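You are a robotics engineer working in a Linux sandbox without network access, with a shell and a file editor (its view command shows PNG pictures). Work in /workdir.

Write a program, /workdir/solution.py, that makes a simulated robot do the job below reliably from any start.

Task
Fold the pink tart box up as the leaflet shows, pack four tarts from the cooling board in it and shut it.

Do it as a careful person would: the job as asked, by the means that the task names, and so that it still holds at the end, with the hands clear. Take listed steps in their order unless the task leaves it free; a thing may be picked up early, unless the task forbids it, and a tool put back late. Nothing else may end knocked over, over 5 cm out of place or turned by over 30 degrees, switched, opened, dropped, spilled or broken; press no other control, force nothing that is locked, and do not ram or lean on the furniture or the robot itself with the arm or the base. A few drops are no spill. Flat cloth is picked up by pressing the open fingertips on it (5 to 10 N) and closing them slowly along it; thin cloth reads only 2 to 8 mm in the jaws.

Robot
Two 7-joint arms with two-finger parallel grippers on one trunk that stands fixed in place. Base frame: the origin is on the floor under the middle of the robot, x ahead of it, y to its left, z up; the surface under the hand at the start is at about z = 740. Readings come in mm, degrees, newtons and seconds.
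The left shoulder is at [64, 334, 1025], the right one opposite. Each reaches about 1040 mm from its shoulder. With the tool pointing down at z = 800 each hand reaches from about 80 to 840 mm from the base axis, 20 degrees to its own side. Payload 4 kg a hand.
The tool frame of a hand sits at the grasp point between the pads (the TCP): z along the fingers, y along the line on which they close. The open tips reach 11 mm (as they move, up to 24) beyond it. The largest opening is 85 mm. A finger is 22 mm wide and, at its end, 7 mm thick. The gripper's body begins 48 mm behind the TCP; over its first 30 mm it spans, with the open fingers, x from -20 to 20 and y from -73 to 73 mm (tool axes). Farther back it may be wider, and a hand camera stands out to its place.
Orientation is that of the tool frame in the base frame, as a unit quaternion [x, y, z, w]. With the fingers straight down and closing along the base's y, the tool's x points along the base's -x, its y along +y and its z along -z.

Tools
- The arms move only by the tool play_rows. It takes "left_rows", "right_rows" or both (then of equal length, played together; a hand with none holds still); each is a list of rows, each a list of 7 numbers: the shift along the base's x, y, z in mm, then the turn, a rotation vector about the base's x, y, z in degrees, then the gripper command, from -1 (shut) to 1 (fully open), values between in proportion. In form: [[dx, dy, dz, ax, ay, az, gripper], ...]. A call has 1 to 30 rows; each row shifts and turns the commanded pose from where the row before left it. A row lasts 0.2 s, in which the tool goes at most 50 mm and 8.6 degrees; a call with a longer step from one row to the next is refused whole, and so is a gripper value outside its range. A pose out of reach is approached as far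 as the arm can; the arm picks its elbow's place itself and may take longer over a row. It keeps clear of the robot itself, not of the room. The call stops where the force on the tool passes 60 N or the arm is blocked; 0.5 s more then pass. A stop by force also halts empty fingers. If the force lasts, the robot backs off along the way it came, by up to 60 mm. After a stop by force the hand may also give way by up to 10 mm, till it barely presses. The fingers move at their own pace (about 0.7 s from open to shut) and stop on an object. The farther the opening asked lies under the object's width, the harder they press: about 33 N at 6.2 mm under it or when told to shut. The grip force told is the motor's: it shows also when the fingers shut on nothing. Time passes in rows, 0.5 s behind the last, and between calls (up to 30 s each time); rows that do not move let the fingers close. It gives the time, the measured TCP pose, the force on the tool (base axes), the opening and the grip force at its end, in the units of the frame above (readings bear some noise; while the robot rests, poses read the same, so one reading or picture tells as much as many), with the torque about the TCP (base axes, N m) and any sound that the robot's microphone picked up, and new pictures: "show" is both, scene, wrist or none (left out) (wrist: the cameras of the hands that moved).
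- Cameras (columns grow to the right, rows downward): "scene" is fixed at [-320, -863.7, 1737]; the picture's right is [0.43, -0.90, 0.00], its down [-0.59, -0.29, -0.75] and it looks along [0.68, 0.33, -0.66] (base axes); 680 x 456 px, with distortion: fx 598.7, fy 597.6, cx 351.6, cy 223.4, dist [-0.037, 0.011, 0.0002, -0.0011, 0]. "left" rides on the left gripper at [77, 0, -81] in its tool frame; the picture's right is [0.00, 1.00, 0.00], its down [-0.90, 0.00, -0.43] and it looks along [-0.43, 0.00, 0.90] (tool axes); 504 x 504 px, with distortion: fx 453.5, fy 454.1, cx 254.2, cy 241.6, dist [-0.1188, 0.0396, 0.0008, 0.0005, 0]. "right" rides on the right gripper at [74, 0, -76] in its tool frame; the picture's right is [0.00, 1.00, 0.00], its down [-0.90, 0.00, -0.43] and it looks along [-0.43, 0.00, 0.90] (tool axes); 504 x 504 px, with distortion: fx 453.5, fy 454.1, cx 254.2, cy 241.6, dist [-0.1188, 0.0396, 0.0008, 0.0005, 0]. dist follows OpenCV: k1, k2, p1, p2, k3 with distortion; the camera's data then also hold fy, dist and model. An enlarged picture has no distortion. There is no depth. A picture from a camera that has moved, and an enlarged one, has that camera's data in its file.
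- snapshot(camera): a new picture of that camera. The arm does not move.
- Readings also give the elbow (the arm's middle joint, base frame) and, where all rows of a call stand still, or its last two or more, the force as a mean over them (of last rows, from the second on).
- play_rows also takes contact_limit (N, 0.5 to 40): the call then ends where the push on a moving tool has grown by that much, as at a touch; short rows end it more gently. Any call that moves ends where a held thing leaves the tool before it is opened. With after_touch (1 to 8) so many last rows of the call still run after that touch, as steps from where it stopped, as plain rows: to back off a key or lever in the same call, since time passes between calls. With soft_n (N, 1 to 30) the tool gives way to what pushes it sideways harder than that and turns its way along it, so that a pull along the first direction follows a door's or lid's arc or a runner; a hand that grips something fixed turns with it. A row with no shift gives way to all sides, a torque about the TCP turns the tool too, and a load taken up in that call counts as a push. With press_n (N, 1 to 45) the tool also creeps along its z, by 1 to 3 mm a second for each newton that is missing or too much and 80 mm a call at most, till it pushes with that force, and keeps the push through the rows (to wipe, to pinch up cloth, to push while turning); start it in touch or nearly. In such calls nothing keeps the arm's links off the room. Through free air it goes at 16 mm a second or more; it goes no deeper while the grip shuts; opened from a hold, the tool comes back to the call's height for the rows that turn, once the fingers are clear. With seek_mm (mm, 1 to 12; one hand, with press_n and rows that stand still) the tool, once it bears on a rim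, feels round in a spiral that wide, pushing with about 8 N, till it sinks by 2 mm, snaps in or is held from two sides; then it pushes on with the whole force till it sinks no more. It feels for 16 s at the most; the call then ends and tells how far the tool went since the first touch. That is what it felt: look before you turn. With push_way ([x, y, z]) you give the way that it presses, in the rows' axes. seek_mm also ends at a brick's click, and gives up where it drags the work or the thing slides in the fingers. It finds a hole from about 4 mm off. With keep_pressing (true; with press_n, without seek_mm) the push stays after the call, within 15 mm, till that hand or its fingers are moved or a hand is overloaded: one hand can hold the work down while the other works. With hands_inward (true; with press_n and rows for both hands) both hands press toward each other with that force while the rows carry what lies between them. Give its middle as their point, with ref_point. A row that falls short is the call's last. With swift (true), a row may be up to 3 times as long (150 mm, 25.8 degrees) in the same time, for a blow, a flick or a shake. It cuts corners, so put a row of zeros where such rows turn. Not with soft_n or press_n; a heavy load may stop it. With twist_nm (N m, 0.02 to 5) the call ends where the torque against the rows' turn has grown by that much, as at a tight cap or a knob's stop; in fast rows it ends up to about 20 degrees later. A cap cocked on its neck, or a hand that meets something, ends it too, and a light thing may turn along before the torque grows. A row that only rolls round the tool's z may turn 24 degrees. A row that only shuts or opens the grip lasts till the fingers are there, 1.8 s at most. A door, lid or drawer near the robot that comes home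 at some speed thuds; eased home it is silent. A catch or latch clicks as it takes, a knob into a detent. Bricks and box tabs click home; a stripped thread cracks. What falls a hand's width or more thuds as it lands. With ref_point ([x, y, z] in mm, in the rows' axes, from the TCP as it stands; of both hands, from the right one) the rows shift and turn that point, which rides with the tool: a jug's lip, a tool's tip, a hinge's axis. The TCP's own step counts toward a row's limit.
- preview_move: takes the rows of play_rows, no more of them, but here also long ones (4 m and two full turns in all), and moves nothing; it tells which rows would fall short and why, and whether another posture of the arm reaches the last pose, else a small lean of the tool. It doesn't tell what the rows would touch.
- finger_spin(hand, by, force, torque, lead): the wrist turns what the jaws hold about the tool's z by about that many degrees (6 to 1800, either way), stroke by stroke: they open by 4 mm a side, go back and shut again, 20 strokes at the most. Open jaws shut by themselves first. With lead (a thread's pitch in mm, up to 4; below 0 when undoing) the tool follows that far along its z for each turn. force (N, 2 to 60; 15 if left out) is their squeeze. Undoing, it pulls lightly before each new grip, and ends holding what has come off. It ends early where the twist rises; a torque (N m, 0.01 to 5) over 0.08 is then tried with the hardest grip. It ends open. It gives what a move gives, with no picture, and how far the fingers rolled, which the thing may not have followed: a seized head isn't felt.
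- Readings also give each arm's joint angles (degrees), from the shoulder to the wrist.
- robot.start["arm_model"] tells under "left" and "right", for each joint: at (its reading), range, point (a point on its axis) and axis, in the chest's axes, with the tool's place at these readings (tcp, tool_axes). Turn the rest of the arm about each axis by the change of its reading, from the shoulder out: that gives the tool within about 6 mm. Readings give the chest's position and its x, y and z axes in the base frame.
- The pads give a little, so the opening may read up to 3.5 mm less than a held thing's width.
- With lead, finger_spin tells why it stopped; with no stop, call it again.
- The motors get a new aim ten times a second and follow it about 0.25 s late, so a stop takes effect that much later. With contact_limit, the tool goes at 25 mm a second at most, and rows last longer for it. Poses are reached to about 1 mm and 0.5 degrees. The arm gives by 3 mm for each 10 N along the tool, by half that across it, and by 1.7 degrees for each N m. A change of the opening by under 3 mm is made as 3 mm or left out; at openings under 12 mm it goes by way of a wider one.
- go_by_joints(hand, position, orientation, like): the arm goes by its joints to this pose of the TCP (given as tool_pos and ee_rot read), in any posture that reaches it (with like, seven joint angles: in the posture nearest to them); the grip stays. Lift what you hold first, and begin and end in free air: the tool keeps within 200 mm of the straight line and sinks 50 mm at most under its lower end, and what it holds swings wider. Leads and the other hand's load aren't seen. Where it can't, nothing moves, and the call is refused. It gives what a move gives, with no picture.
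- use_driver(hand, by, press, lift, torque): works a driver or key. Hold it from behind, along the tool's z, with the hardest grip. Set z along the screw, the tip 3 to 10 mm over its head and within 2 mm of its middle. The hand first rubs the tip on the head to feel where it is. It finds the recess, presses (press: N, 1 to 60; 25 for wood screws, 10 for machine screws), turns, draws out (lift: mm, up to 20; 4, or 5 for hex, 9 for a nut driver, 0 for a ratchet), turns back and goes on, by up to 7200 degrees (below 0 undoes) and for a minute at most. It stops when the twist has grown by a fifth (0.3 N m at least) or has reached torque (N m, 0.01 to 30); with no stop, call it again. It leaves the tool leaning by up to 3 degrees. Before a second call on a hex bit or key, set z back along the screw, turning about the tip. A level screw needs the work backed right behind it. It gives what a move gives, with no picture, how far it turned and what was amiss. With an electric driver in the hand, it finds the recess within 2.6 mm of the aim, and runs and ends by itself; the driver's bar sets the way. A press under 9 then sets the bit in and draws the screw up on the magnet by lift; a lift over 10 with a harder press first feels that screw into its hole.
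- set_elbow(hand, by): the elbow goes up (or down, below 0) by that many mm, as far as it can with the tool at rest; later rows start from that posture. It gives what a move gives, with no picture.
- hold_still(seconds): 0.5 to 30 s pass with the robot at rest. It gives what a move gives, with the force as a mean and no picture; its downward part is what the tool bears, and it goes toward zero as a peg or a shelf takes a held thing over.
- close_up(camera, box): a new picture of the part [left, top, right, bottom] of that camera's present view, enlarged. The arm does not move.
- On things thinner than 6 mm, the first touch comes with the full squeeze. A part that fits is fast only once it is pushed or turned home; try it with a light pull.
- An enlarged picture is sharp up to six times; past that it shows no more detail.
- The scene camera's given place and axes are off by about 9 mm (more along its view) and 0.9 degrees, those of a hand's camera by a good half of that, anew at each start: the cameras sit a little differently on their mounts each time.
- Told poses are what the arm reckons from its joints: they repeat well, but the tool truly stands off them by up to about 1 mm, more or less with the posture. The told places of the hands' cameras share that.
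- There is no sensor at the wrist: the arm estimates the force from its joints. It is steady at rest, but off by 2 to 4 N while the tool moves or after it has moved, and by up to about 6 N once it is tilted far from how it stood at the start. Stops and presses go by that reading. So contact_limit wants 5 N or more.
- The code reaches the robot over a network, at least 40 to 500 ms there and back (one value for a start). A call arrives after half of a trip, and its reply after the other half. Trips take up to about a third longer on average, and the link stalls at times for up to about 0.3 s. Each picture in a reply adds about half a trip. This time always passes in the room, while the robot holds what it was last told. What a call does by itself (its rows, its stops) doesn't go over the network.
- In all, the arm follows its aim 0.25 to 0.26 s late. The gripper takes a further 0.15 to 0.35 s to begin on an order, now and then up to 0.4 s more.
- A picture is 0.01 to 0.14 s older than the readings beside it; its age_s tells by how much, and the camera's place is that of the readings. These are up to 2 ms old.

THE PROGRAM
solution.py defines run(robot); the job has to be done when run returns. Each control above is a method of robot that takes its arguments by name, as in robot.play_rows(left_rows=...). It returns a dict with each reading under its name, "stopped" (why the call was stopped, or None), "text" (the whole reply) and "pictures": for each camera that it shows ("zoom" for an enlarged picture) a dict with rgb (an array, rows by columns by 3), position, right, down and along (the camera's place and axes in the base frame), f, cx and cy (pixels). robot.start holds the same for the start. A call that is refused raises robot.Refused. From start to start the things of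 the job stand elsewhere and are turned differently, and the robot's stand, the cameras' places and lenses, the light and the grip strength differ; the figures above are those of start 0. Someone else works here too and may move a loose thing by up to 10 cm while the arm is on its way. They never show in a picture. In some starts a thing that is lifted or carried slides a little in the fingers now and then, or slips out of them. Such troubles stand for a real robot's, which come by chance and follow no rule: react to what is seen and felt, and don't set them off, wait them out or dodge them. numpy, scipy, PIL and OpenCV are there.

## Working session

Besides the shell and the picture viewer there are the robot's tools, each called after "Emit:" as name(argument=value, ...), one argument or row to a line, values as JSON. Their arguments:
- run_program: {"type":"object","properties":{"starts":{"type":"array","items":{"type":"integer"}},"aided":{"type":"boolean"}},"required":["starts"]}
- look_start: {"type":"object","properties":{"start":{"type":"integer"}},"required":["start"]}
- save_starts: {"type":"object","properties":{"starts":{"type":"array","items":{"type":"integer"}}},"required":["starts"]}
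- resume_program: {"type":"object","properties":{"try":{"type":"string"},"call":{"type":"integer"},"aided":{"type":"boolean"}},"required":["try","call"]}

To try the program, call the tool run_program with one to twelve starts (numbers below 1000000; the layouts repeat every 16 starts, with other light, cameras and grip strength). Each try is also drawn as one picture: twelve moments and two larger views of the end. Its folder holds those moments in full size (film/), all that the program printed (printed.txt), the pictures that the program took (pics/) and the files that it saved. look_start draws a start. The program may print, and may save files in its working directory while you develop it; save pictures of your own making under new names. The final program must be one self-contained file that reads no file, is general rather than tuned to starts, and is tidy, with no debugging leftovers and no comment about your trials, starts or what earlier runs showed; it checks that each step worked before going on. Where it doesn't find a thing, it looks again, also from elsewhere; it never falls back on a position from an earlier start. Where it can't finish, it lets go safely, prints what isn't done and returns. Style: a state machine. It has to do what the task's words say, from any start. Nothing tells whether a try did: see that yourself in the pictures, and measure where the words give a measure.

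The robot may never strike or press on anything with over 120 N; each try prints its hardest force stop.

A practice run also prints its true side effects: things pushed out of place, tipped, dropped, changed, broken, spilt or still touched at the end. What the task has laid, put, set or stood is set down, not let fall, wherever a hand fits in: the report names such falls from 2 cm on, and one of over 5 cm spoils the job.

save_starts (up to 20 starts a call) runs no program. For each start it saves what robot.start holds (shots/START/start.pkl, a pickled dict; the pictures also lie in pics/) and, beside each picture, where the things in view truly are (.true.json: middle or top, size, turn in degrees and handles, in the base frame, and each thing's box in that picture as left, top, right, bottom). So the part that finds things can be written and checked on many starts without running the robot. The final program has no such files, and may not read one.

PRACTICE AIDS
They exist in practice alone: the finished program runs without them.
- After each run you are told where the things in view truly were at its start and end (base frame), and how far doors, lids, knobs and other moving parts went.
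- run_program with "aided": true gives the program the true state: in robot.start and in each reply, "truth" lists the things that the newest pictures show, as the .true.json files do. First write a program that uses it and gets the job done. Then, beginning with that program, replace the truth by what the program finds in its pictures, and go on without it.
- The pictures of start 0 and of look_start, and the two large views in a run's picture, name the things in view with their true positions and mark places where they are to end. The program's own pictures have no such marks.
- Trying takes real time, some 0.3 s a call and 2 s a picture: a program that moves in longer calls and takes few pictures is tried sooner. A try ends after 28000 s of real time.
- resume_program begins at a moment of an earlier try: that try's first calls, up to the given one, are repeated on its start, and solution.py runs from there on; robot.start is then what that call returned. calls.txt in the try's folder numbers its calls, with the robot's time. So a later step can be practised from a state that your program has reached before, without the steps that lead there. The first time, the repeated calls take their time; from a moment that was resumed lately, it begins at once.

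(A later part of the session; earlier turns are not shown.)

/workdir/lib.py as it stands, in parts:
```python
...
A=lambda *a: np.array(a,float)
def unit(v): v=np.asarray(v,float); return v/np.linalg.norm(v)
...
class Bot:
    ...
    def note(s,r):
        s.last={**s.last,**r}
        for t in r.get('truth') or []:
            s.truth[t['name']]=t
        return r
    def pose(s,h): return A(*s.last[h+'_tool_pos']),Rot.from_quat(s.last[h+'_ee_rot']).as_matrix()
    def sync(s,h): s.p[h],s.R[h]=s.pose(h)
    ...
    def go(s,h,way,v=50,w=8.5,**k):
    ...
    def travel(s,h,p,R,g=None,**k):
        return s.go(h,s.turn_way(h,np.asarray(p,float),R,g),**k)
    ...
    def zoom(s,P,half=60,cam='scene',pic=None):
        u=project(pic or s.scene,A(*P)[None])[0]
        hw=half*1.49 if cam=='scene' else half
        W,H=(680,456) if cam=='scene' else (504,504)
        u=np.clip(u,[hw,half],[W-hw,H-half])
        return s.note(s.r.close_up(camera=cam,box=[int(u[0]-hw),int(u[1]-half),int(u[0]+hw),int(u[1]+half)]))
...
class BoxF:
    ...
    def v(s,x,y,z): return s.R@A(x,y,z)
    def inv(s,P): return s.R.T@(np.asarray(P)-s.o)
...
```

View /workdir/v/leaf.png

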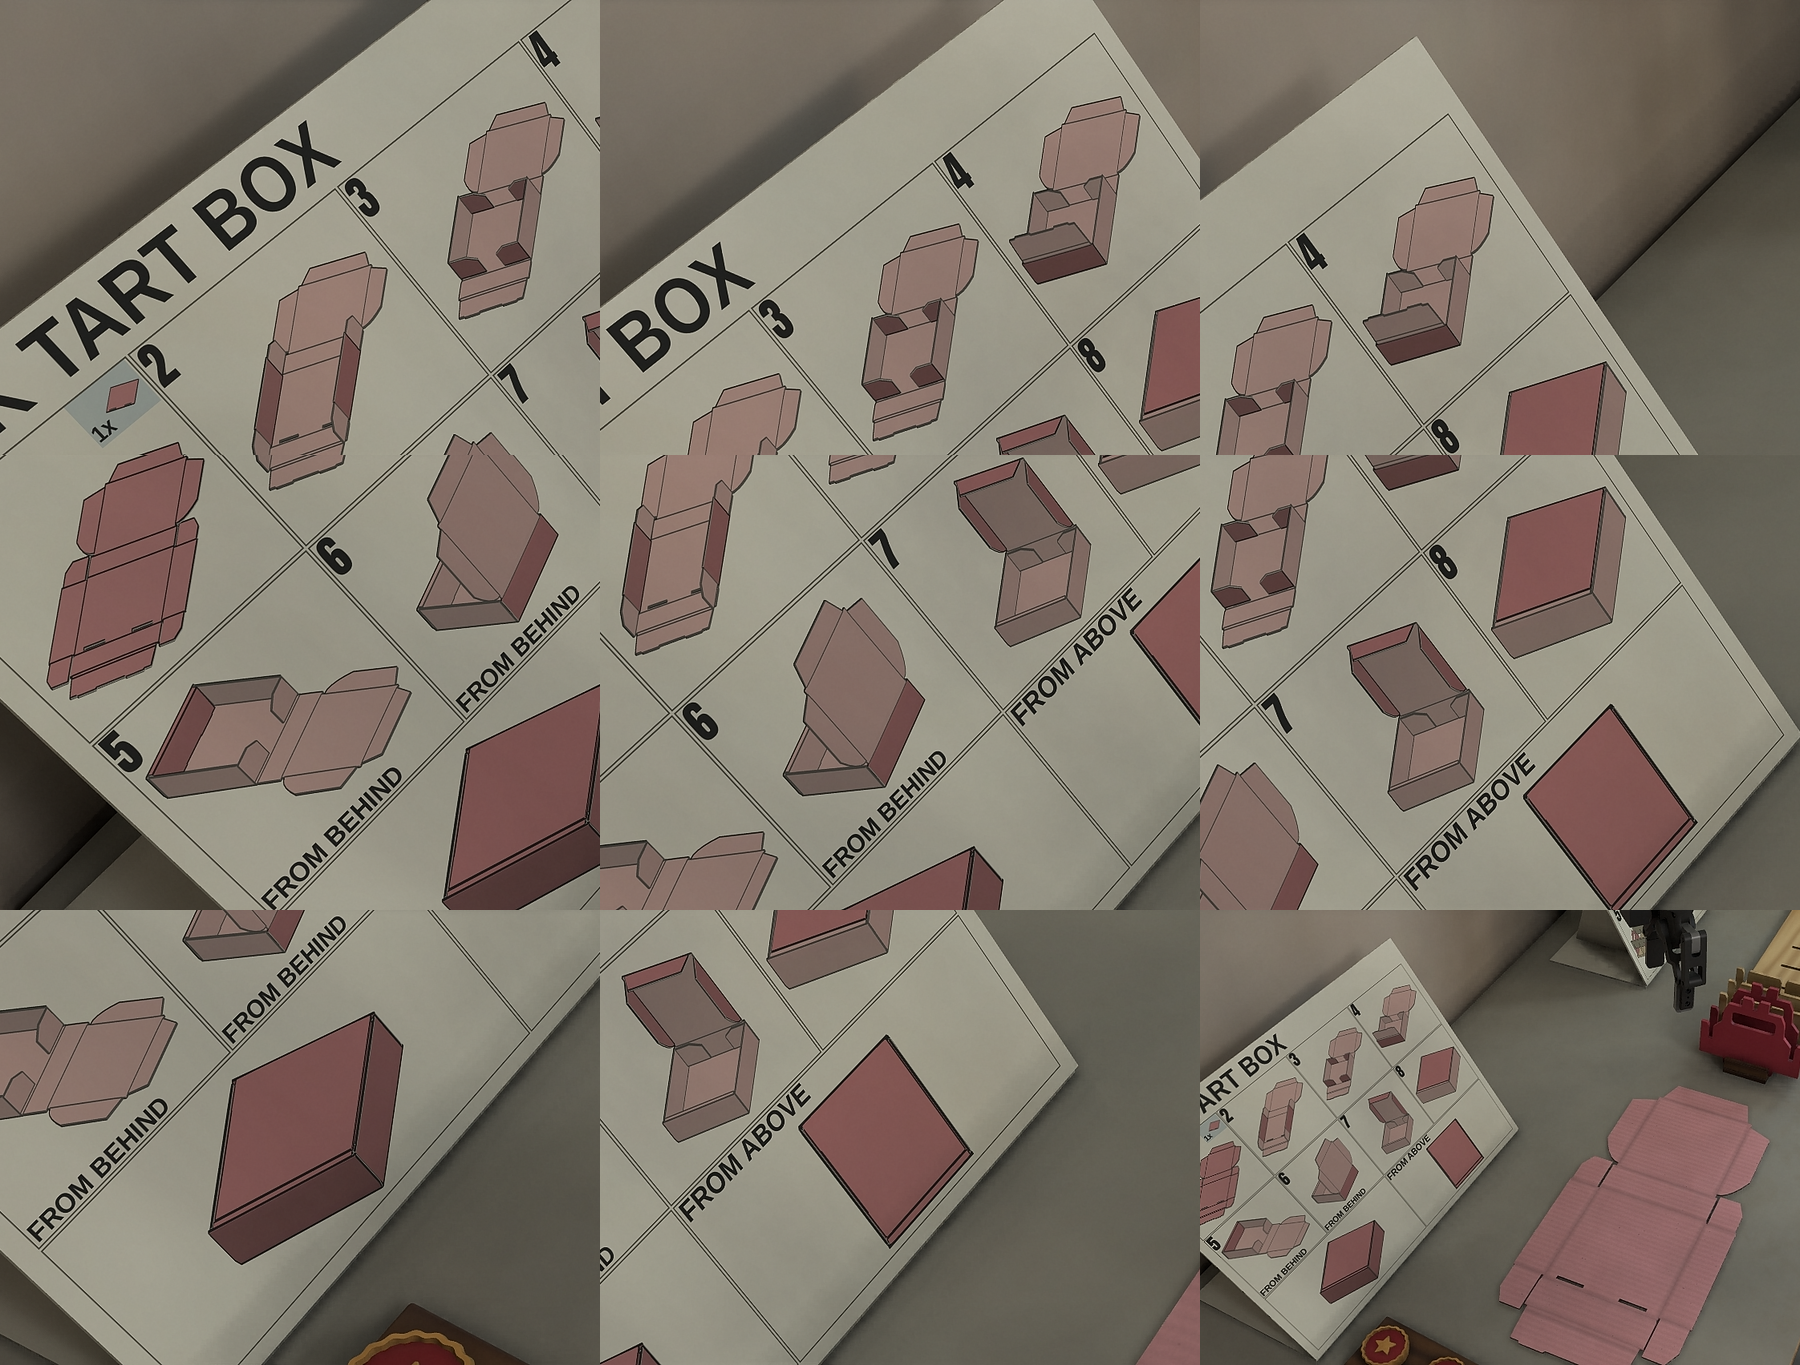

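View /workdir/v/top.png

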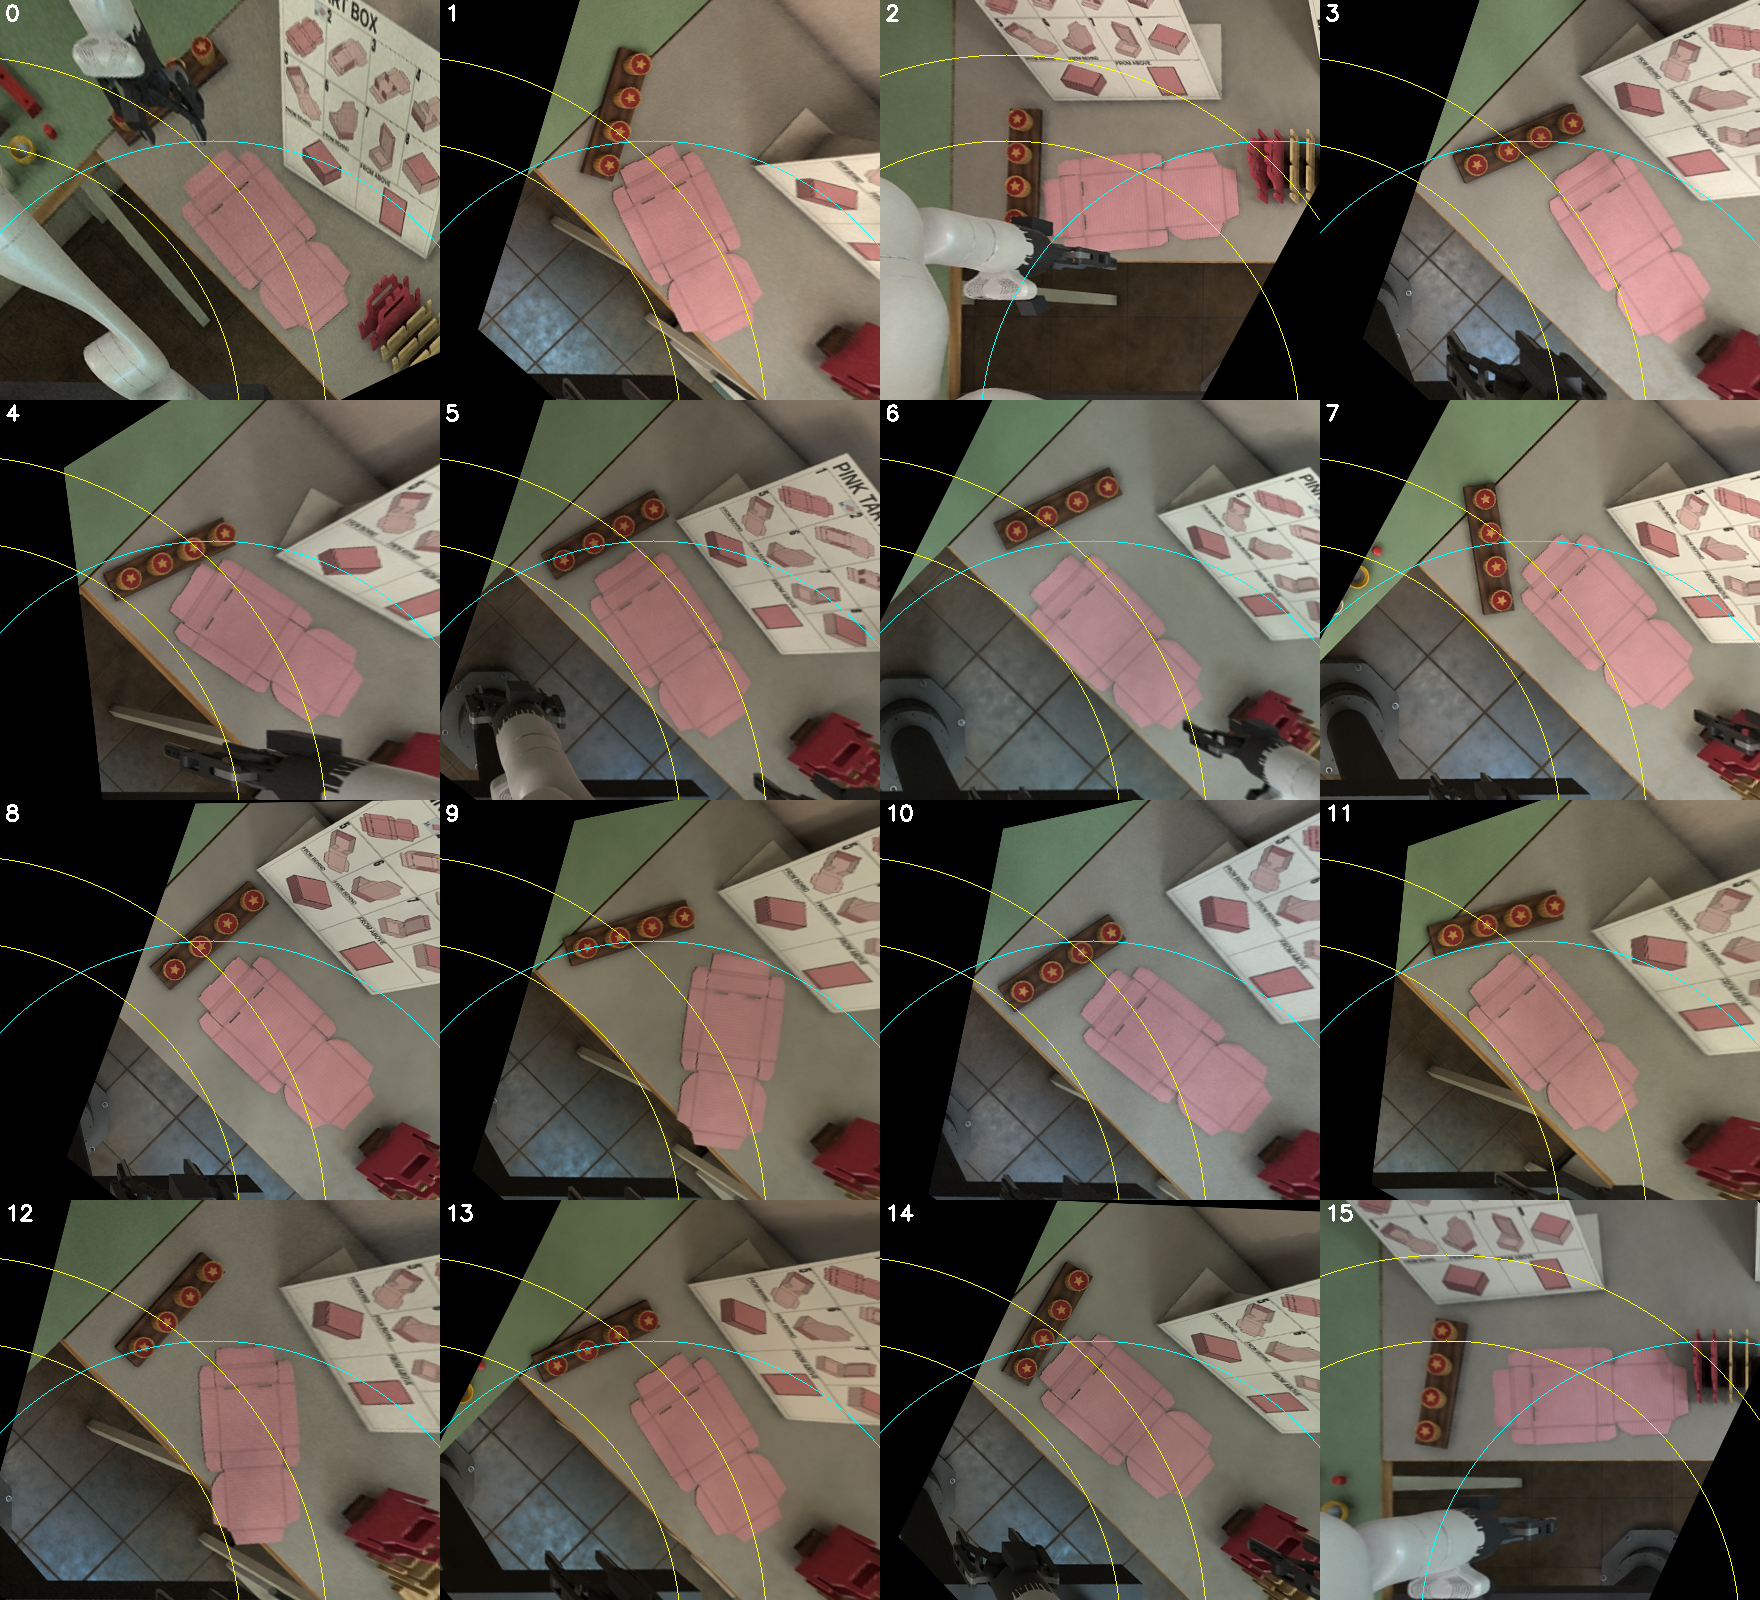

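View /workdir/v/blank.png

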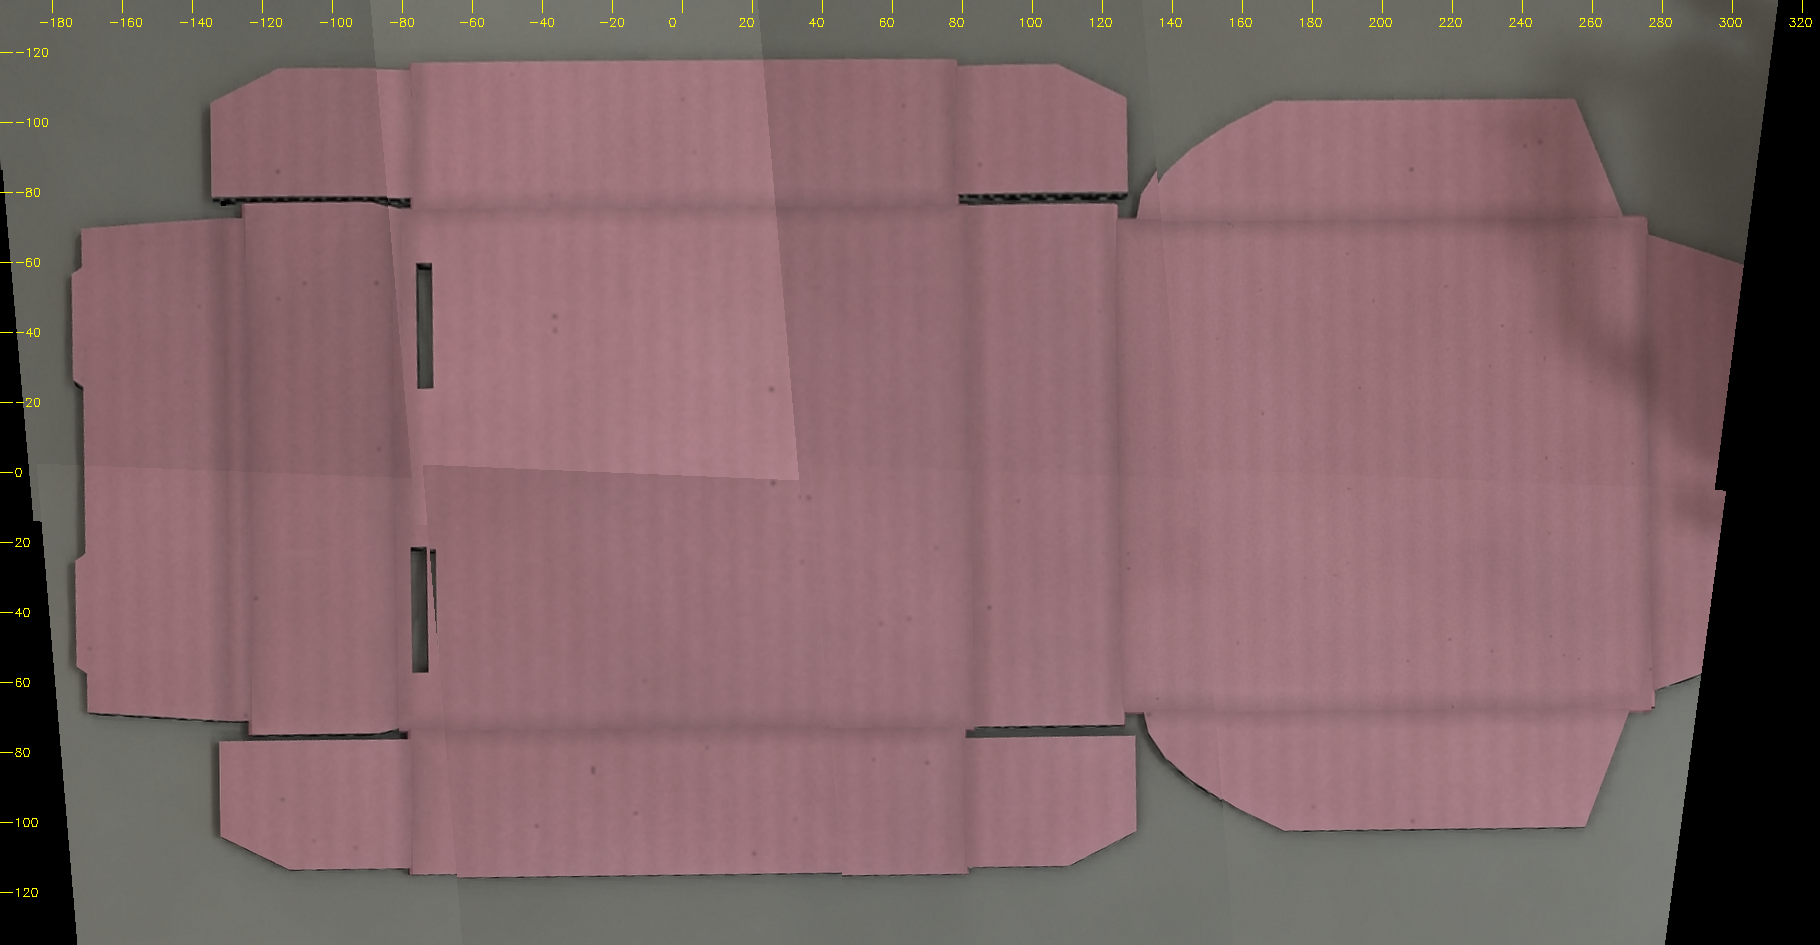

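```bash
cd /workdir && ls runs/016_start4 runs/016_start4/* | head -50; cat runs/016_start4/calls.txt | head -30; cat runs/016_start4/printed.txt; cat runs/017_start4/printed.txt; cat dev.py sheet.py; python3 -c "
import json;d=json.load(open('shots/4/pics/000_scene.true.json'));print(json.dumps(d)[:3500])"
```

```text
runs/016_start4/calls.txt
runs/016_start4/film.png
runs/016_start4/printed.txt
runs/016_start4/solution.py

runs/016_start4:
calls.txt
film
film.png
pics
printed.txt
solution.py

runs/016_start4/film:
00_0s.png
01_7s.png
02_15s.png
03_15s.png
04_23s.png
05_25s.png
06_30s.png
07_37s.png
08_43s.png
09_43s.png
10_59s.png
11_59s.png

runs/016_start4/pics:
000_left.json
000_left.png
000_right.json
000_right.png
000_scene.json
000_scene.png
005_scene.json
005_scene.png
010_scene.json
010_scene.png
013_zoom.json
013_zoom.png
021_zoom.json
021_zoom.png
1 6.7 s play_rows
2 9.5 s play_rows
3 10.5 s play_rows
4 15.4 s play_rows
5 17.0 s play_rows
6 18.8 s play_rows
7 23.2 s play_rows
8 25.2 s play_rows
9 26.9 s play_rows
10 28.5 s play_rows
11 28.6 s close_up
12 30.3 s play_rows
13 32.3 s play_rows
14 35.1 s play_rows
15 37.3 s play_rows
16 40.3 s play_rows
17 40.5 s close_up
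18 42.9 s play_rows
19 45.5 s play_rows
20 47.9 s play_rows
21 58.5 s hold_still
 right t 10.5 pos [ 674.2 -519.2  750.7] err [ 1.  -1.5 -1.3] rot [ 0.1 -0.  -0.1] F [1.5, -0.4, 0.6] w 85.1 gf 0.4
[-32.7, 68.7, -41.0, 57.4, 41.7, 66.5, 141.6]
 right t 15.4 pos [ 565.  -446.3  799.3] err [ 1.3 -1.8 -0.7] rot [-0.1 -0.2  0.2] F [-0.1, -1.2, -0.5] w 0.0 gf 17.0
[ 503.6 -306.6  740. ] [ 500. -314.  740.] 136.0
 right t 18.8 pos [ 502.1 -343.7  766.5] err [ 1.6 -1.4 -2.9] rot [-0.1  0.  -0. ] F [-3.6, -1.3, 18.8] w 0.0 gf 13.3
 [110.2 -39.9  -6.2] [ 0.1 -1.  -2.3] [-0.7 -0.7  1. ] {'right side': 1.7}
[54.3, 58.4, -8.7, 112.5, -23.6, -43.4, 13.8]
5 [111.8 -40.1   1.8] [-0.5 -2.7 -4.8] [-0.7 -0.7  1. ] {'right side': 9.7}
15 [110.5 -40.7   7.5] [-0.6 -3.1 -6.2] [-0.7 -0.7  1. ] {'right side': 17.1}
30 [107.2 -40.2  16.5] [ 0.6 -2.9 -7. ] [-0.7 -0.7  1. ] {'right side': 29.9}
0 [110.9 -39.6  -0.1] [-0.2 -2.4 -1.5] [-0.7 -0.7  1. ] {'right side': 11.9}
60 [ 97.1 -40.8  28.3] [ 1.9 -2.7 -6. ] [-1.4 -1.4  1. ] {'right side': 52.2}
25 [108.1 -39.5  14.8] [-1.1 -1.3 -1.4] [-1.4 -1.4  1. ] {'right side': 27.0}
90 [ 79.6 -40.2  36.6] [ 2.5 -0.9 -2.7] [-1.4 -1.4  1. ] {'right side': 83.0}
50 [100.  -39.6  26.6] [-1.5 -0.5 -1.4] [-1.4 -1.4  1. ] {'right side': 46.7}
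105 [ 70.5 -39.9  36.9] [ 2.8 -0.8  0.1] [-1.4 -1.4  1. ] {'right side': 97.4}
60 [ 95.5 -40.   30.5] [-1.5 -3.  -2.2] [-1.4 -1.4  1. ] {'right side': 56.1}
10s [ 95.5 -40.   30.5] [-1.5 -3.2 -2.2] [-1.4 -1.4  1. ] {'right side': 56.1}
 left t 19.1 pos [ 612.9 -371.5  767.4] err [ 2.3 -4.6 -3.4] rot [-1.1 -1.2 -0.1] F [-6.2, 11.9, 30.3] w 0.0 gf 13.4
[66.8, 79.6, 40.2, 36.5, -30.7, 31.7, -16.3]
[-1.  0.  0.]
 [-129.5   44.8    0.4] [-1.6  1.5 -0.2] [ 8.7 -6.3 31.2] [-1.9  1.1  1. ] {'left side': 1.3}
[-19.4, 63.8, -6.9, 52.6, 6.8, 63.9, -20.5]
40 [-120.9   45.1    1.5] [-7.4 -0.1 -0.7] [ 8.7 -6.3 31.2] [-1.9  1.1  1. ] {'left side': 2.9}
34 [-120.    46.1    3.2] [-15.1   1.1  -2.3] [ 9.5 -6.2 31.3] [-1.9  1.1  1. ] {'left side': 5.4}
5 [-119.4   46.5    5.8] [-12.9   1.7  -3.1] [ 9.7 -5.9 31.3] [-1.1  1.7  1. ] {'left side': 8.7}
10 [-118.7   46.8    8.2] [-13.8   0.7  -3.9] [ 9.6 -6.  31.3] [-1.1  1.7  1. ] {'left side': 11.6}
20 [-117.    47.1   14.1] [-12.6   0.9  -1.8] [ 9.8 -5.7 31.3] [-1.1  1.7  1. ] {'left side': 20.4}
30 [-107.    44.5   17.8] [-2.   0.1 -0.3] [ 8.9 -5.6 30.7] [-1.1  1.7  1. ] {'left side': 4.8}
45 [-102.1   44.6   24.6] [-2.2 -1.9 -0.6] [ 8.4 -5.4 30.7] [-1.1  1.7  1. ] {'left side': 4.8}
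60 [-95.2  44.7  30.5] [-1.7  0.3 -1.9] [ 8.1 -5.4 30.6] [-1.1  1.7  1. ] {'left side': 4.8}
off [-131.4   44.9    9.8] [-1.2 -0.1 -0.4] [ 8.  -5.4 30.6] [-1.1  1.7  1. ] {'left side': 4.8}
90 [-79.1  45.   36.3] [-2.3  0.6 -1.4] [ 7.4 -5.2 30.3] [-2.5  1.9  1. ] {'left side': 4.8}
120 [-61.5  44.6  32.8] [-1.4  1.1 -1.2] [ 7.1 -5.2 30.1] [-2.5  1.9  1. ] {'left side': 4.8}
150 [-47.7  44.5  20.5] [-2.6  1.3  0.4] [ 6.6 -5.  30. ] [-2.5  1.9  1. ] {'left side': 4.8}
off [-101.1   44.7   26.8] [-1.3 -0.3  1.3] [ 6.2 -5.  30.6] [-2.5  1.9  1. ] {'left side': 4.8}
import pickle,json,numpy as np,cv2
def project(p,P):
    P=np.asarray(P,float)-np.asarray(p['position'])
    z=P@np.asarray(p['along']);x=P@np.asarray(p['right'])/z;y=P@np.asarray(p['down'])/z
    k=p.get('dist')
    bad=z<=1
    if k is not None:
        r2=x*x+y*y; bad=bad|(r2>1.2)
        s=1+k[0]*r2+k[1]*r2**2+k[4]*r2**3
        x,y=x*s+2*k[2]*x*y+k[3]*(r2+2*x*x),y*s+k[2]*(r2+2*y*y)+2*k[3]*x*y
    u=np.stack([p['f']*x+p['cx'],p.get('fy',p['f'])*y+p['cy']],-1)
    u[bad]=-1e4
    return u
def ortho(p,o,ex,ey,w,h):
    i,j=np.meshgrid(np.arange(w),np.arange(h))
    P=np.asarray(o,float)+i[...,None]*np.asarray(ex,float)+j[...,None]*np.asarray(ey,float)
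    u=project(p,P).astype(np.float32)
    return cv2.remap(np.ascontiguousarray(p['rgb']),u[...,0],u[...,1],cv2.INTER_LINEAR)
def loadpic(f):
    p=json.load(open(f.replace('.png','.json')));p['rgb']=cv2.imread(f)[...,::-1].copy();return p
import sys,glob,cv2,numpy as np
d=sys.argv[1]; pat=sys.argv[2] if len(sys.argv)>2 else 'zoom'
d=glob.glob(f'runs/{d}*')[0]
fs=sorted(f for f in glob.glob(d+'/pics/*.png') if any(p in f.split('/')[-1] for p in pat.split(',')))
if len(sys.argv)>3 and sys.argv[3]!='-': fs=eval('fs['+sys.argv[3]+']')
H=int(sys.argv[4]) if len(sys.argv)>4 else 340
ims=[]
for f in fs:
    a=cv2.imread(f);a=cv2.resize(a,(int(a.shape[1]*H/a.shape[0]),H),interpolation=cv2.INTER_AREA)
    a=(255*(a/255.)**0.75).astype(np.uint8)
    cv2.putText(a,f.split('/')[-1][:-4],(4,16),0,0.5,(0,255,255),1);ims.append(a)
W=1560;rows=[];cur=[]
for a in ims:
    if sum(x.shape[1] for x in cur)+a.shape[1]>W: rows.append(cur);cur=[]
    cur.append(a)
rows.append(cur)
W=max(sum(x.shape[1] for x in r) for r in rows)
out=np.zeros((H*len(rows),W,3),np.uint8)
for i,r in enumerate(rows):
    x=np.hstack(r);out[i*H:(i+1)*H,:x.shape[1]]=x
cv2.imwrite('v/s.png',out);print(len(fs))
{"time_s": 0.0, "things": [{"name": "pink tart box", "centre": [597.0, -400.0, 741.0], "size": [153.0, 163.0, 3.0], "yaw": 146.0, "tilt": 0, "foot_top_z": [740.0, 743.0], "box": [296, 218, 425, 298]}, {"name": "tart", "centre": [779.0, -252.0, 759.0], "size": [53.0, 53.0, 18.0], "yaw": -81.0, "tilt": 0, "foot_top_z": [750.0, 768.0], "box": [215, 281, 250, 312]}, {"name": "pink tart box inside", "top": [596.0, -401.0, 743.0], "size": [126.0, 126.0], "yaw": 146.0}, {"name": "tart", "centre": [815.0, -327.0, 759.0], "size": [53.0, 53.0, 18.0], "yaw": -44.0, "tilt": 0, "foot_top_z": [750.0, 768.0], "box": [208, 251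, 240, 278]}, {"name": "tart", "centre": [743.0, -177.0, 759.0], "size": [53.0, 53.0, 18.0], "yaw": -118.0, "tilt": 0, "foot_top_z": [750.0, 768.0], "box": [224, 317, 261, 350]}, {"name": "tart", "centre": [707.0, -102.0, 759.0], "size": [53.0, 53.0, 18.0], "yaw": -155.0, "tilt": 0, "foot_top_z": [750.0, 768.0], "box": [234, 357, 274, 395]}, {"name": "pink tart box lid", "centre": [484.0, -566.0, 741.0], "moves": "turns", "axis": [-0.83, 0.56, 0.0], "pivot": [527.0, -503.0, 741.0], "now": 0.0, "shut_open": [90.0, 0.0], "box": [374, 177, 482, 237]}, {"name": "pink tart box left lid wing", "centre": [556.0, -618.0, 741.0], "handles": [[559.0, -632.0, 741.0]], "moves": "turns", "axis": [-0.56, -0.83, 0.0], "pivot": [544.0, -607.0, 741.0], "now": 0.0, "shut_open": [90.0, 0.0], "box": [373, 175, 419, 207]}, {"name": "pink tart box lid flap", "centre": [431.0, -643.0, 741.0], "handles": [[426.0, -652.0, 741.0]], "moves": "turns", "axis": [-0.83, 0.56, 0.0], "pivot": [441.0, -629.0, 741.0], "now": 0.0, "shut_open": [90.0, 0.0], "box": [423, 173, 483, 201]}, {"name": "pink tart box right lid wing", "centre": [409.0, -519.0, 741.0], "handles": [[395.0, -521.0, 741.0]], "moves": "turns", "axis": [0.56, 0.83, 0.0], "pivot": [425.0, -526.0, 741.0], "now": 0.0, "shut_open": [90.0, 0.0], "box": [438, 203, 492, 238]}, {"name": "pink tart box back wall", "centre": [539.0, -485.0, 741.0], "moves": "turns", "axis": [-0.83, 0.56, 0.0], "pivot": [551.0, -467.0, 741.0], "now": -0.0, "shut_open": [90.0, 0.0], "box": [358, 207, 439, 250]}, {"name": "pink tart box left back ear", "centre": [621.0, -540.0, 741.0], "handles": [[603.0, -550.0, 741.0]], "moves": "turns", "axis": [-0.83, 0.56, 0.0], "pivot": [635.0, -520.0, 741.0], "now": 0.0, "shut_open": [90.0, 0.0], "box": [341, 201, 372, 218]},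 {"name": "pink tart box right back ear", "centre": [459.0, -430.0, 741.0], "handles": [[452.0, -447.0, 741.0]], "moves": "turns", "axis": [-0.83, 0.56, 0.0], "pivot": [472.0, -409.0, 741.0], "now": 0.0, "shut_open": [90.0, 0.0], "box": [425, 238, 454, 260]}, {"name": "crate end", "centre": [287.0, -731.0, 810.0], "size": [6.0, 160.0, 125.0], "yaw": -135.0, "tilt": 0, "foot_top_z": [748.0, 873.0], "box": [494, 108, 546, 165]}, {"name": "tart box leaflet", "centre": [754.0, -706.0, 873.0], "size": [420.0, 193.0, 265.0], "yaw": -119.0, "tilt": 0, "foot_top_z": [740.0, 1005.0], "box": [192, 13, 393, 223]}, {"name": "pink tart box left side", "centre": [679.0, -455.0, 741.0], "moves": "turns", "axis": [-0.56, -0.83, 0.0], "pivot": [661.0, -443.0, 741.0], "now": 0.0, "shut_open": [90.0, 0.0], "box": [279, 210, 357, 258]}]}
```

```bash
cd /workdir && cat runs/016_start4/solution.py; python3 -c "
import json
for s in range(16):
    import glob
    T={}
    tarts=[]
    for f in glob.glob(f'shots/{s}/pics/*.true.json'):
        for t in json.load(open(f))['things']:
            if t['name']=='tart':
                if t['centre'][:2] not in tarts: tarts.append(t['centre'][:2])
            else: T[t['name']]=t
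    b=T['pink tart box'];bd=T.get('cooling board',{})
    print(s,b['centre'][:2],b['yaw'],'board',bd.get('centre'),bd.get('yaw'),bd.get('size'),'leaf',T.get('tart box leaflet',{}).get('centre'),T.get('tart box leaflet',{}).get('yaw'),[ (k,v['centre'][:2]) for k,v in T.items() if 'crate' in k][:2])
"
```

```text
import os,sys
sys.path.insert(0,'/workdir')
from lib import *
np.set_printoptions(precision=1,suppress=True)
T=24.4
def run(robot):
    b=Bot(robot); b.scene=b.last['pictures']['scene']
    def box(): t=b.truth['pink tart box'];return BoxF(t['centre'],t['yaw'])
    B=box();h='right'
    R=frame([0,0,-1],B.v(0,-1,0))
    b.travel(h,B(-145,55,60),R,1);b.go(h,[(B(-145,55,12.0),R),(B(-129,55,12),R)]);b.say(h);print(b.last['right_joint angles'])
    n=unit(A(1,-1,0));d=B.o@n-690/2**.5
    G=BoxF(B.o-n*(d-85),135)
    R=frame([0,0,-1],G.v(0,-1,0))
    b.go(h,[(G(-131.3,55,12),R),(None,None),(G(-140,55,60),R,-1)],v=10,show='scene');b.say(h)
    B=box();print(G.o,B.o,b.truth['pink tart box']['yaw'])
    R=frame([0,0,-1],B.v(0,-1,0))
    b.go(h,[(B(-20,20,60),R),(B(-20,20,3+T+2),R)])
    b.go(h,[(None,None)]*6,press_n=20,push_way=[0,0,-1],keep_pressing=True);b.say(h)
    h='left'
    z=B.v(-np.sin(np.radians(50)),0,-np.cos(np.radians(50)))
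    R=frame(z,B.v(0,1,0))
    if R[2,0]<0: R=frame(z,B.v(0,-1,0))
    def at(a,r=34):
        ar=np.radians(a);return B(76.3+r*np.cos(ar)+1.5*np.sin(ar),-40,1.5+r*np.sin(ar)-1.5*np.cos(ar))-R@A(11,0,T)
    def rep(a): 
        p,Q=b.pose(h)
        print(a,B.inv(p+Q@A(11,0,T)),B.R.T@b.last[h+'_force'],B.inv(b.truth['pink tart box']['centre']),ang(b,'right side'))
    S=[(None,None)]*3
    b.travel(h,at(0,90)+A(0,0,100),R,-1);b.go(h,[(at(-10,70),R),(at(-10),R)]+S,show='scene');rep('');print(b.last['left_joint angles'])
    for a in(5,15,30,0,60,25,90,50,105,60):
        last=getattr(b,'a',-10);b.a=a
        b.go(h,[(at(x),R) for x in np.linspace(last,a,int(abs(a-last)/8)+2)[1:]]+S,v=6);rep(a)
        if a in(15,90): b.zoom(B(70,0,20),100)
    b.note(robot.hold_still(seconds=10));rep('10s')
0 [563.0, -427.0] 131.0 board None None None leaf None None []
1 [614.0, -383.0] 117.0 board None None None leaf None None []
2 [645.0, 78.0] -175.0 board None None None leaf None None []
3 [595.0, -510.0] 122.0 board None None None leaf None None [('crate end', [287.0, -731.0])]
4 [597.0, -400.0] 146.0 board None None None leaf [754.0, -706.0, 873.0] -119.0 [('crate end', [287.0, -731.0])]
5 [600.0, -334.0] 124.0 board None None None leaf None None []
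6 [612.0, -343.0] 134.0 board None None None leaf None None [('crate end', [393.0, -696.0])]
7 [636.0, -464.0] 134.0 board None None None leaf None None []
8 [576.0, -472.0] 136.0 board None None None leaf None None [('crate end', [260.0, -758.0])]
9 [602.0, -534.0] 83.0 board None None None leaf None None [('crate end', [296.0, -793.0])]
10 [564.0, -453.0] 141.0 board None None None leaf None None [('crate end', [287.0, -731.0])]
11 [570.0, -336.0] 132.0 board None None None leaf [709.0, -680.0, 873.0] -137.0 []
12 [617.0, -430.0] 94.0 board None None None leaf None None [('crate end', [366.0, -723.0])]
13 [580.0, -447.0] 123.0 board None None None leaf None None []
14 [633.0, -370.0] 139.0 board None None None leaf None None []
15 [663.0, 34.0] -178.0 board [692.0, 337.0, 745.0] 80.0 [76.0, 320.0, 10.0] leaf None None []
```

```bash
cd /workdir && cat >> lib.py <<'EOF'

T=24.4
S=(None,None)
def _finger():
    d=np.arange(0,60,0.5);y=np.interp(d,[0,37,51,88],[8,13,30,62])
    return np.concatenate([np.stack([sx*11+0*d,sy*y,T-d],1) for sx in(1,-1) for sy in(1,-1)])
FINGER=_finger()
CORNERS=np.array([[sx*11,sy*8,T] for sx in(1,-1) for sy in(1,-1)],float)
def against(R,H,e0,n0,a,r,L):
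    """TCP (same frame as H) with the closed tips on the outer face of a flap folded by a degrees"""
    e0=A(*e0);n0=A(*n0);c,s=np.cos(np.radians(a)),np.sin(np.radians(a))
    e=c*e0+s*n0;n=c*n0-s*e0;ax=np.cross(e,n)
    C=CORNERS@R.T;w=np.exp(C@n/2);lead=(w/w.sum())@C
    p=A(*H)+e*(r-lead@e)-ax*((R@A(0,0,T))@ax)
    P=p+np.vstack([FINGER,np.linspace(CORNERS[0],CORNERS[2],23),np.linspace(CORNERS[1],CORNERS[3],23),np.linspace(CORNERS[0],CORNERS[1],17),np.linspace(CORNERS[2],CORNERS[3],17)])@R.T-A(*H)
    return p-n*((P@n)[P@e<=L].max()+1.5)
def tool(tilt,azim,cam):
    """tool leaning by tilt toward azimuth azim (box frame), camera side toward cam"""
    t,a=np.radians(tilt),np.radians(azim)
    z=-A(np.sin(t)*np.cos(a),np.sin(t)*np.sin(a),np.cos(t))
    x=A(*cam);x=unit(x-z*(x@z));return np.stack([x,np.cross(z,x),z],1)
def low(R): 
    C=CORNERS@R.T;w=np.exp(-C[:,2]*5-(-C[:,2]*5).max());return (w/w.sum())@C
class X(Bot):
    def box(s):
        t=s.truth['pink tart box'];s.B=BoxF(t['centre'],t['yaw']);return s.B
    def W(s,way): return [(None if q[0] is None else s.B(*q[0]),None if q[1] is None else s.B.R@q[1],*q[2:]) for q in way]
    def mv(s,h,way,**k): return s.go(h,s.W(way),**k)
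    def to(s,h,p,R,g=None,**k): return s.travel(h,s.B(*p),s.B.R@R,g,**k)
    def here(s,h): return s.B.inv(s.p[h]),s.B.R.T@s.R[h]
    def hold(s,h,x,y,R,n=20,z=3):
        p=A(x,y,z)-low(R)
        s.to(h,p+A(0,0,75),R,-1);s.mv(h,[(p+A(0,0,2),R)])
        s.go(h,[S]*6,press_n=n,push_way=[0,0,-1],keep_pressing=True);s.sync(h)
    def up(s,h,d=80):
        s.sync(h);s.go(h,[(s.p[h]+A(0,0,8),None),(s.p[h]+A(0,0,d),None)])
    def rep(s,h,tag,*names):
        p,Q=s.pose(h);t=s.truth['pink tart box']
        print(tag,'tip',s.B.inv(p+Q@A(0,0,T)),'F',s.B.R.T@s.last[h+'_force'],'box',s.B.inv(t['centre']),t['yaw'],t['tilt'],[s.truth.get('pink tart box '+n,{}).get('now') for n in names],flush=True)
    def shot(s):
        s.scene=s.note(s.r.snapshot(camera='scene'))['pictures']['scene']
    def zz(s,x,y,z,half=90): return s.zoom(s.B(x,y,z),half)
np.set_printoptions(precision=1,suppress=True)
EOF
cat > solution.py <<'EOF'
import sys
sys.path.insert(0,'/workdir')
from lib import *
def push(b):
    B=b.box();h='right';R=tool(0,0,(-1,0,0))
    b.to(h,(-145,55,60),R,1);b.mv(h,[((-145,55,12.0),R),((-129,55,12),R)])
    n=unit(A(1,-1,0));d=B.o@n-690/2**.5
    b.B=BoxF(B.o-n*(d-45),135)
    b.mv(h,[((-131.3,55,12),R),S,((-140,55,60),R,-1)],v=10);b.rep(h,'pushed');b.box()
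def right_wall(b):
    b.box();b.hold('right',-25,30,tool(0,0,(-1,0,0)));b.box()
    h='left';R=tool(50,0,(0,0,1))
    at=lambda a:against(R,(76.3,-20,1.5),(1,0,0),(0,0,1),a,36,44)
    b.to(h,at(0)+A(50,0,100),R,-1);b.mv(h,[(at(-10)+A(35,0,0),R),(at(-10),R)]);b.rep(h,'under','right side')
    b.mv(h,[(at(a),R) for a in range(0,161,8)]+[S,S],v=8);b.rep(h,'peak','right side');b.zz(40,0,20)
    b.mv(h,[(at(a),R) for a in range(150,59,-10)]+[(at(60)+A(40,0,80),R)]);b.rep(h,'rest','right side')
    b.up('right',110);b.mv('right',[((-130,45,110),None)])
def left_wall(b):
    b.box();b.hold('left',10,-45,tool(40,0,(0,0,1)),32);b.box()
    h='right';R=tool(0,0,(-1,0,0))
    edge=lambda x,z:A(-x-11,45,z+T)
    def arc(a,r): return edge(76.3+r*np.cos(np.radians(a)),0.5+r*np.sin(np.radians(a))*0.95)
    b.to(h,edge(130,50),R,-1);b.mv(h,[(edge(128,0.5),R),S]);b.rep(h,'beside','left side')
    b.mv(h,[(arc(0,42),R),(arc(0,36),R)]+[(arc(a,36),R) for a in range(8,57,8)]+[S,S],v=8);b.rep(h,'lifted','left side');b.zz(-40,0,20)
def run(robot):
    b=X(robot);b.shot()
    push(b);right_wall(b);left_wall(b)
EOF
```

```text
(no output)
```

Emit:
run_program(
  starts=[4],
  aided=true,
)

```text
start 4: the program ran to its end; ended at 43 s after 21 calls; force stops 0; side effects: tart box is still touched; tart box left side is still touched; picture: runs/018_start4/film.png
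truly, at the start (base frame, mm): pink tart box middle [597.0, -400.0, 741.0], turned 146.0 degrees; tart middle [779.0, -252.0, 759.0], turned -81.0 degrees; pink tart box inside top [596.0, -401.0, 743.0], turned 146.0 degrees; tart middle [815.0, -327.0, 759.0], turned -44.0 degrees; tart middle [743.0, -177.0, 759.0], turned -118.0 degrees; tart middle [707.0, -102.0, 759.0], turned -155.0 degrees; pink tart box lid middle [484.0, -566.0, 741.0], turned to 0.0 degrees (shut 90.0, open 0.0); pink tart box left lid wing middle [556.0, -618.0, 741.0], turned to 0.0 degrees (shut 90.0, open 0.0); pink tart box lid flap middle [431.0, -643.0, 741.0], turned to 0.0 degrees (shut 90.0, open 0.0); pink tart box right lid wing middle [409.0, -519.0, 741.0], turned to 0.0 degrees (shut 90.0, open 0.0); pink tart box back wall middle [539.0, -485.0, 741.0], turned to -0.0 degrees (shut 90.0, open 0.0); pink tart box left back ear middle [621.0, -540.0, 741.0], turned to 0.0 degrees (shut 90.0, open 0.0); pink tart box right back ear middle [459.0, -430.0, 741.0], turned to 0.0 degrees (shut 90.0, open 0.0); crate end middle [287.0, -731.0, 810.0], turned -135.0 degrees; tart box leaflet middle [754.0, -706.0, 873.0], turned -119.0 degrees; pink tart box left side middle [679.0, -455.0, 741.0], turned to 0.0 degrees (shut 90.0, open 0.0)
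truly, at the end (base frame, mm): pink tart box middle [471.0, -289.0, 741.0], turned 133.0 degrees; tart middle [779.0, -252.0, 759.0], turned -81.0 degrees; tart middle [815.0, -327.0, 759.0], turned -44.0 degrees; tart middle [743.0, -177.0, 759.0], turned -118.0 degrees; tart middle [707.0, -102.0, 759.0], turned -155.0 degrees; pink tart box left side middle [536.0, -358.0, 754.0], turned to 35.1 degrees (shut 90.0, open 0.0); pink tart box front wall middle [547.0, -219.0, 741.0], turned to 0.1 degrees (shut 90.0, open 0.0); pink tart box left back ear middle [460.0, -428.0, 754.0], turned to 0.1 degrees (shut 90.0, open 0.0); pink tart box right side middle [415.0, -229.0, 762.0], turned to 74.1 degrees (shut 90.0, open 0.0); pink tart box wall top middle [565.0, -202.0, 742.0], turned to -0.0 degrees (shut 90.0, open 0.0); pink tart box right front ear middle [491.0, -156.0, 761.0], turned to -5.2 degrees (shut 90.0, open 0.0); pink tart box inner wall middle [583.0, -185.0, 742.0], turned to -0.0 degrees (shut 90.0, open 0.0); pink tart box left front ear middle [613.0, -287.0, 754.0], turned to 0.0 degrees (shut 90.0, open 0.0); pink tart box back wall middle [396.0, -360.0, 741.0], turned to 0.1 degrees (shut 90.0, open 0.0); pink tart box right back ear middle [339.0, -297.0, 761.0], turned to -5.2 degrees (shut 90.0, open 0.0); pink tart box left lid wing middle [382.0, -493.0, 742.0], turned to -0.0 degrees (shut 90.0, open 0.0)
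truly, parts that move: pink tart box lid turns from 90 (shut) to 0 (open) degrees: 0 at the start, -0.2 to 0 on the way, -0.2 at the end; pink tart box left lid wing turns from 90 (shut) to 0 (open) degrees: 0 at the start, 0 to 0 on the way, -0 at the end; pink tart box lid flap turns from 90 (shut) to 0 (open) degrees: 0 at the start, 0 to 0 on the way, 0 at the end; pink tart box right lid wing turns from 90 (shut) to 0 (open) degrees: 0 at the start, 0 to 0 on the way, 0 at the end; pink tart box back wall turns from 90 (shut) to 0 (open) degrees: -0 at the start, -0 to 0.2 on the way, 0.1 at the end; pink tart box left back ear turns from 90 (shut) to 0 (open) degrees: 0 at the start, 0 to 0.1 on the way, 0.1 at the end; pink tart box right back ear turns from 90 (shut) to 0 (open) degrees: 0 at the start, -17.9 to 0 on the way, -5.2 at the end; pink tart box left side turns from 90 (shut) to 0 (open) degrees: 0 at the start, -0.1 to 35.1 on the way, 35.1 at the end
pushed tip [-139.    54.5   35.3] F [-0.4 -0.1 -2.1] box [-0.3 10.6  2. ] 136.0 0 []
under tip [117.  -19.5 -22.6] F [-2.3 -1.2 -1.8] box [0. 0. 1.] 136.0 0 [0.0]
peak tip [ 38.5 -19.5  31.3] F [ 7.8 -3.6  6.6] box [-2.9 -1.4  1. ] 135.0 0 [142.8]
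rest tip [143.1 -19.5 104.2] F [-0.8 -0.6 -1.6] box [-2.9 -1.4  1. ] 135.0 0 [74.2]
beside tip [-136.    46.5   -0.8] F [ 2.7  2.4 16.8] box [-0.7  0.7  1. ] 135.0 0 [0.3]
lifted tip [-118.6   50.7   24.2] F [-18.7   7.5   6.5] box [2.8 1.4 1. ] 133.0 0 [35.1]
```

```bash
cd /workdir && python3 sheet.py 018 zoom - 500; cat runs/018_start4/calls.txt
```

```text
2
1 0.2 s snapshot
2 4.7 s play_rows
3 5.7 s play_rows
4 11.1 s play_rows
5 12.3 s play_rows
6 13.3 s play_rows
7 15.2 s play_rows
8 19.4 s play_rows
9 20.8 s play_rows
10 26.6 s play_rows
11 26.7 s close_up
12 30.6 s play_rows
13 32.0 s play_rows
14 33.2 s play_rows
15 35.3 s play_rows
16 36.5 s play_rows
17 38.3 s play_rows
18 39.3 s play_rows
19 40.3 s play_rows
20 43.3 s play_rows
21 43.4 s close_up
```

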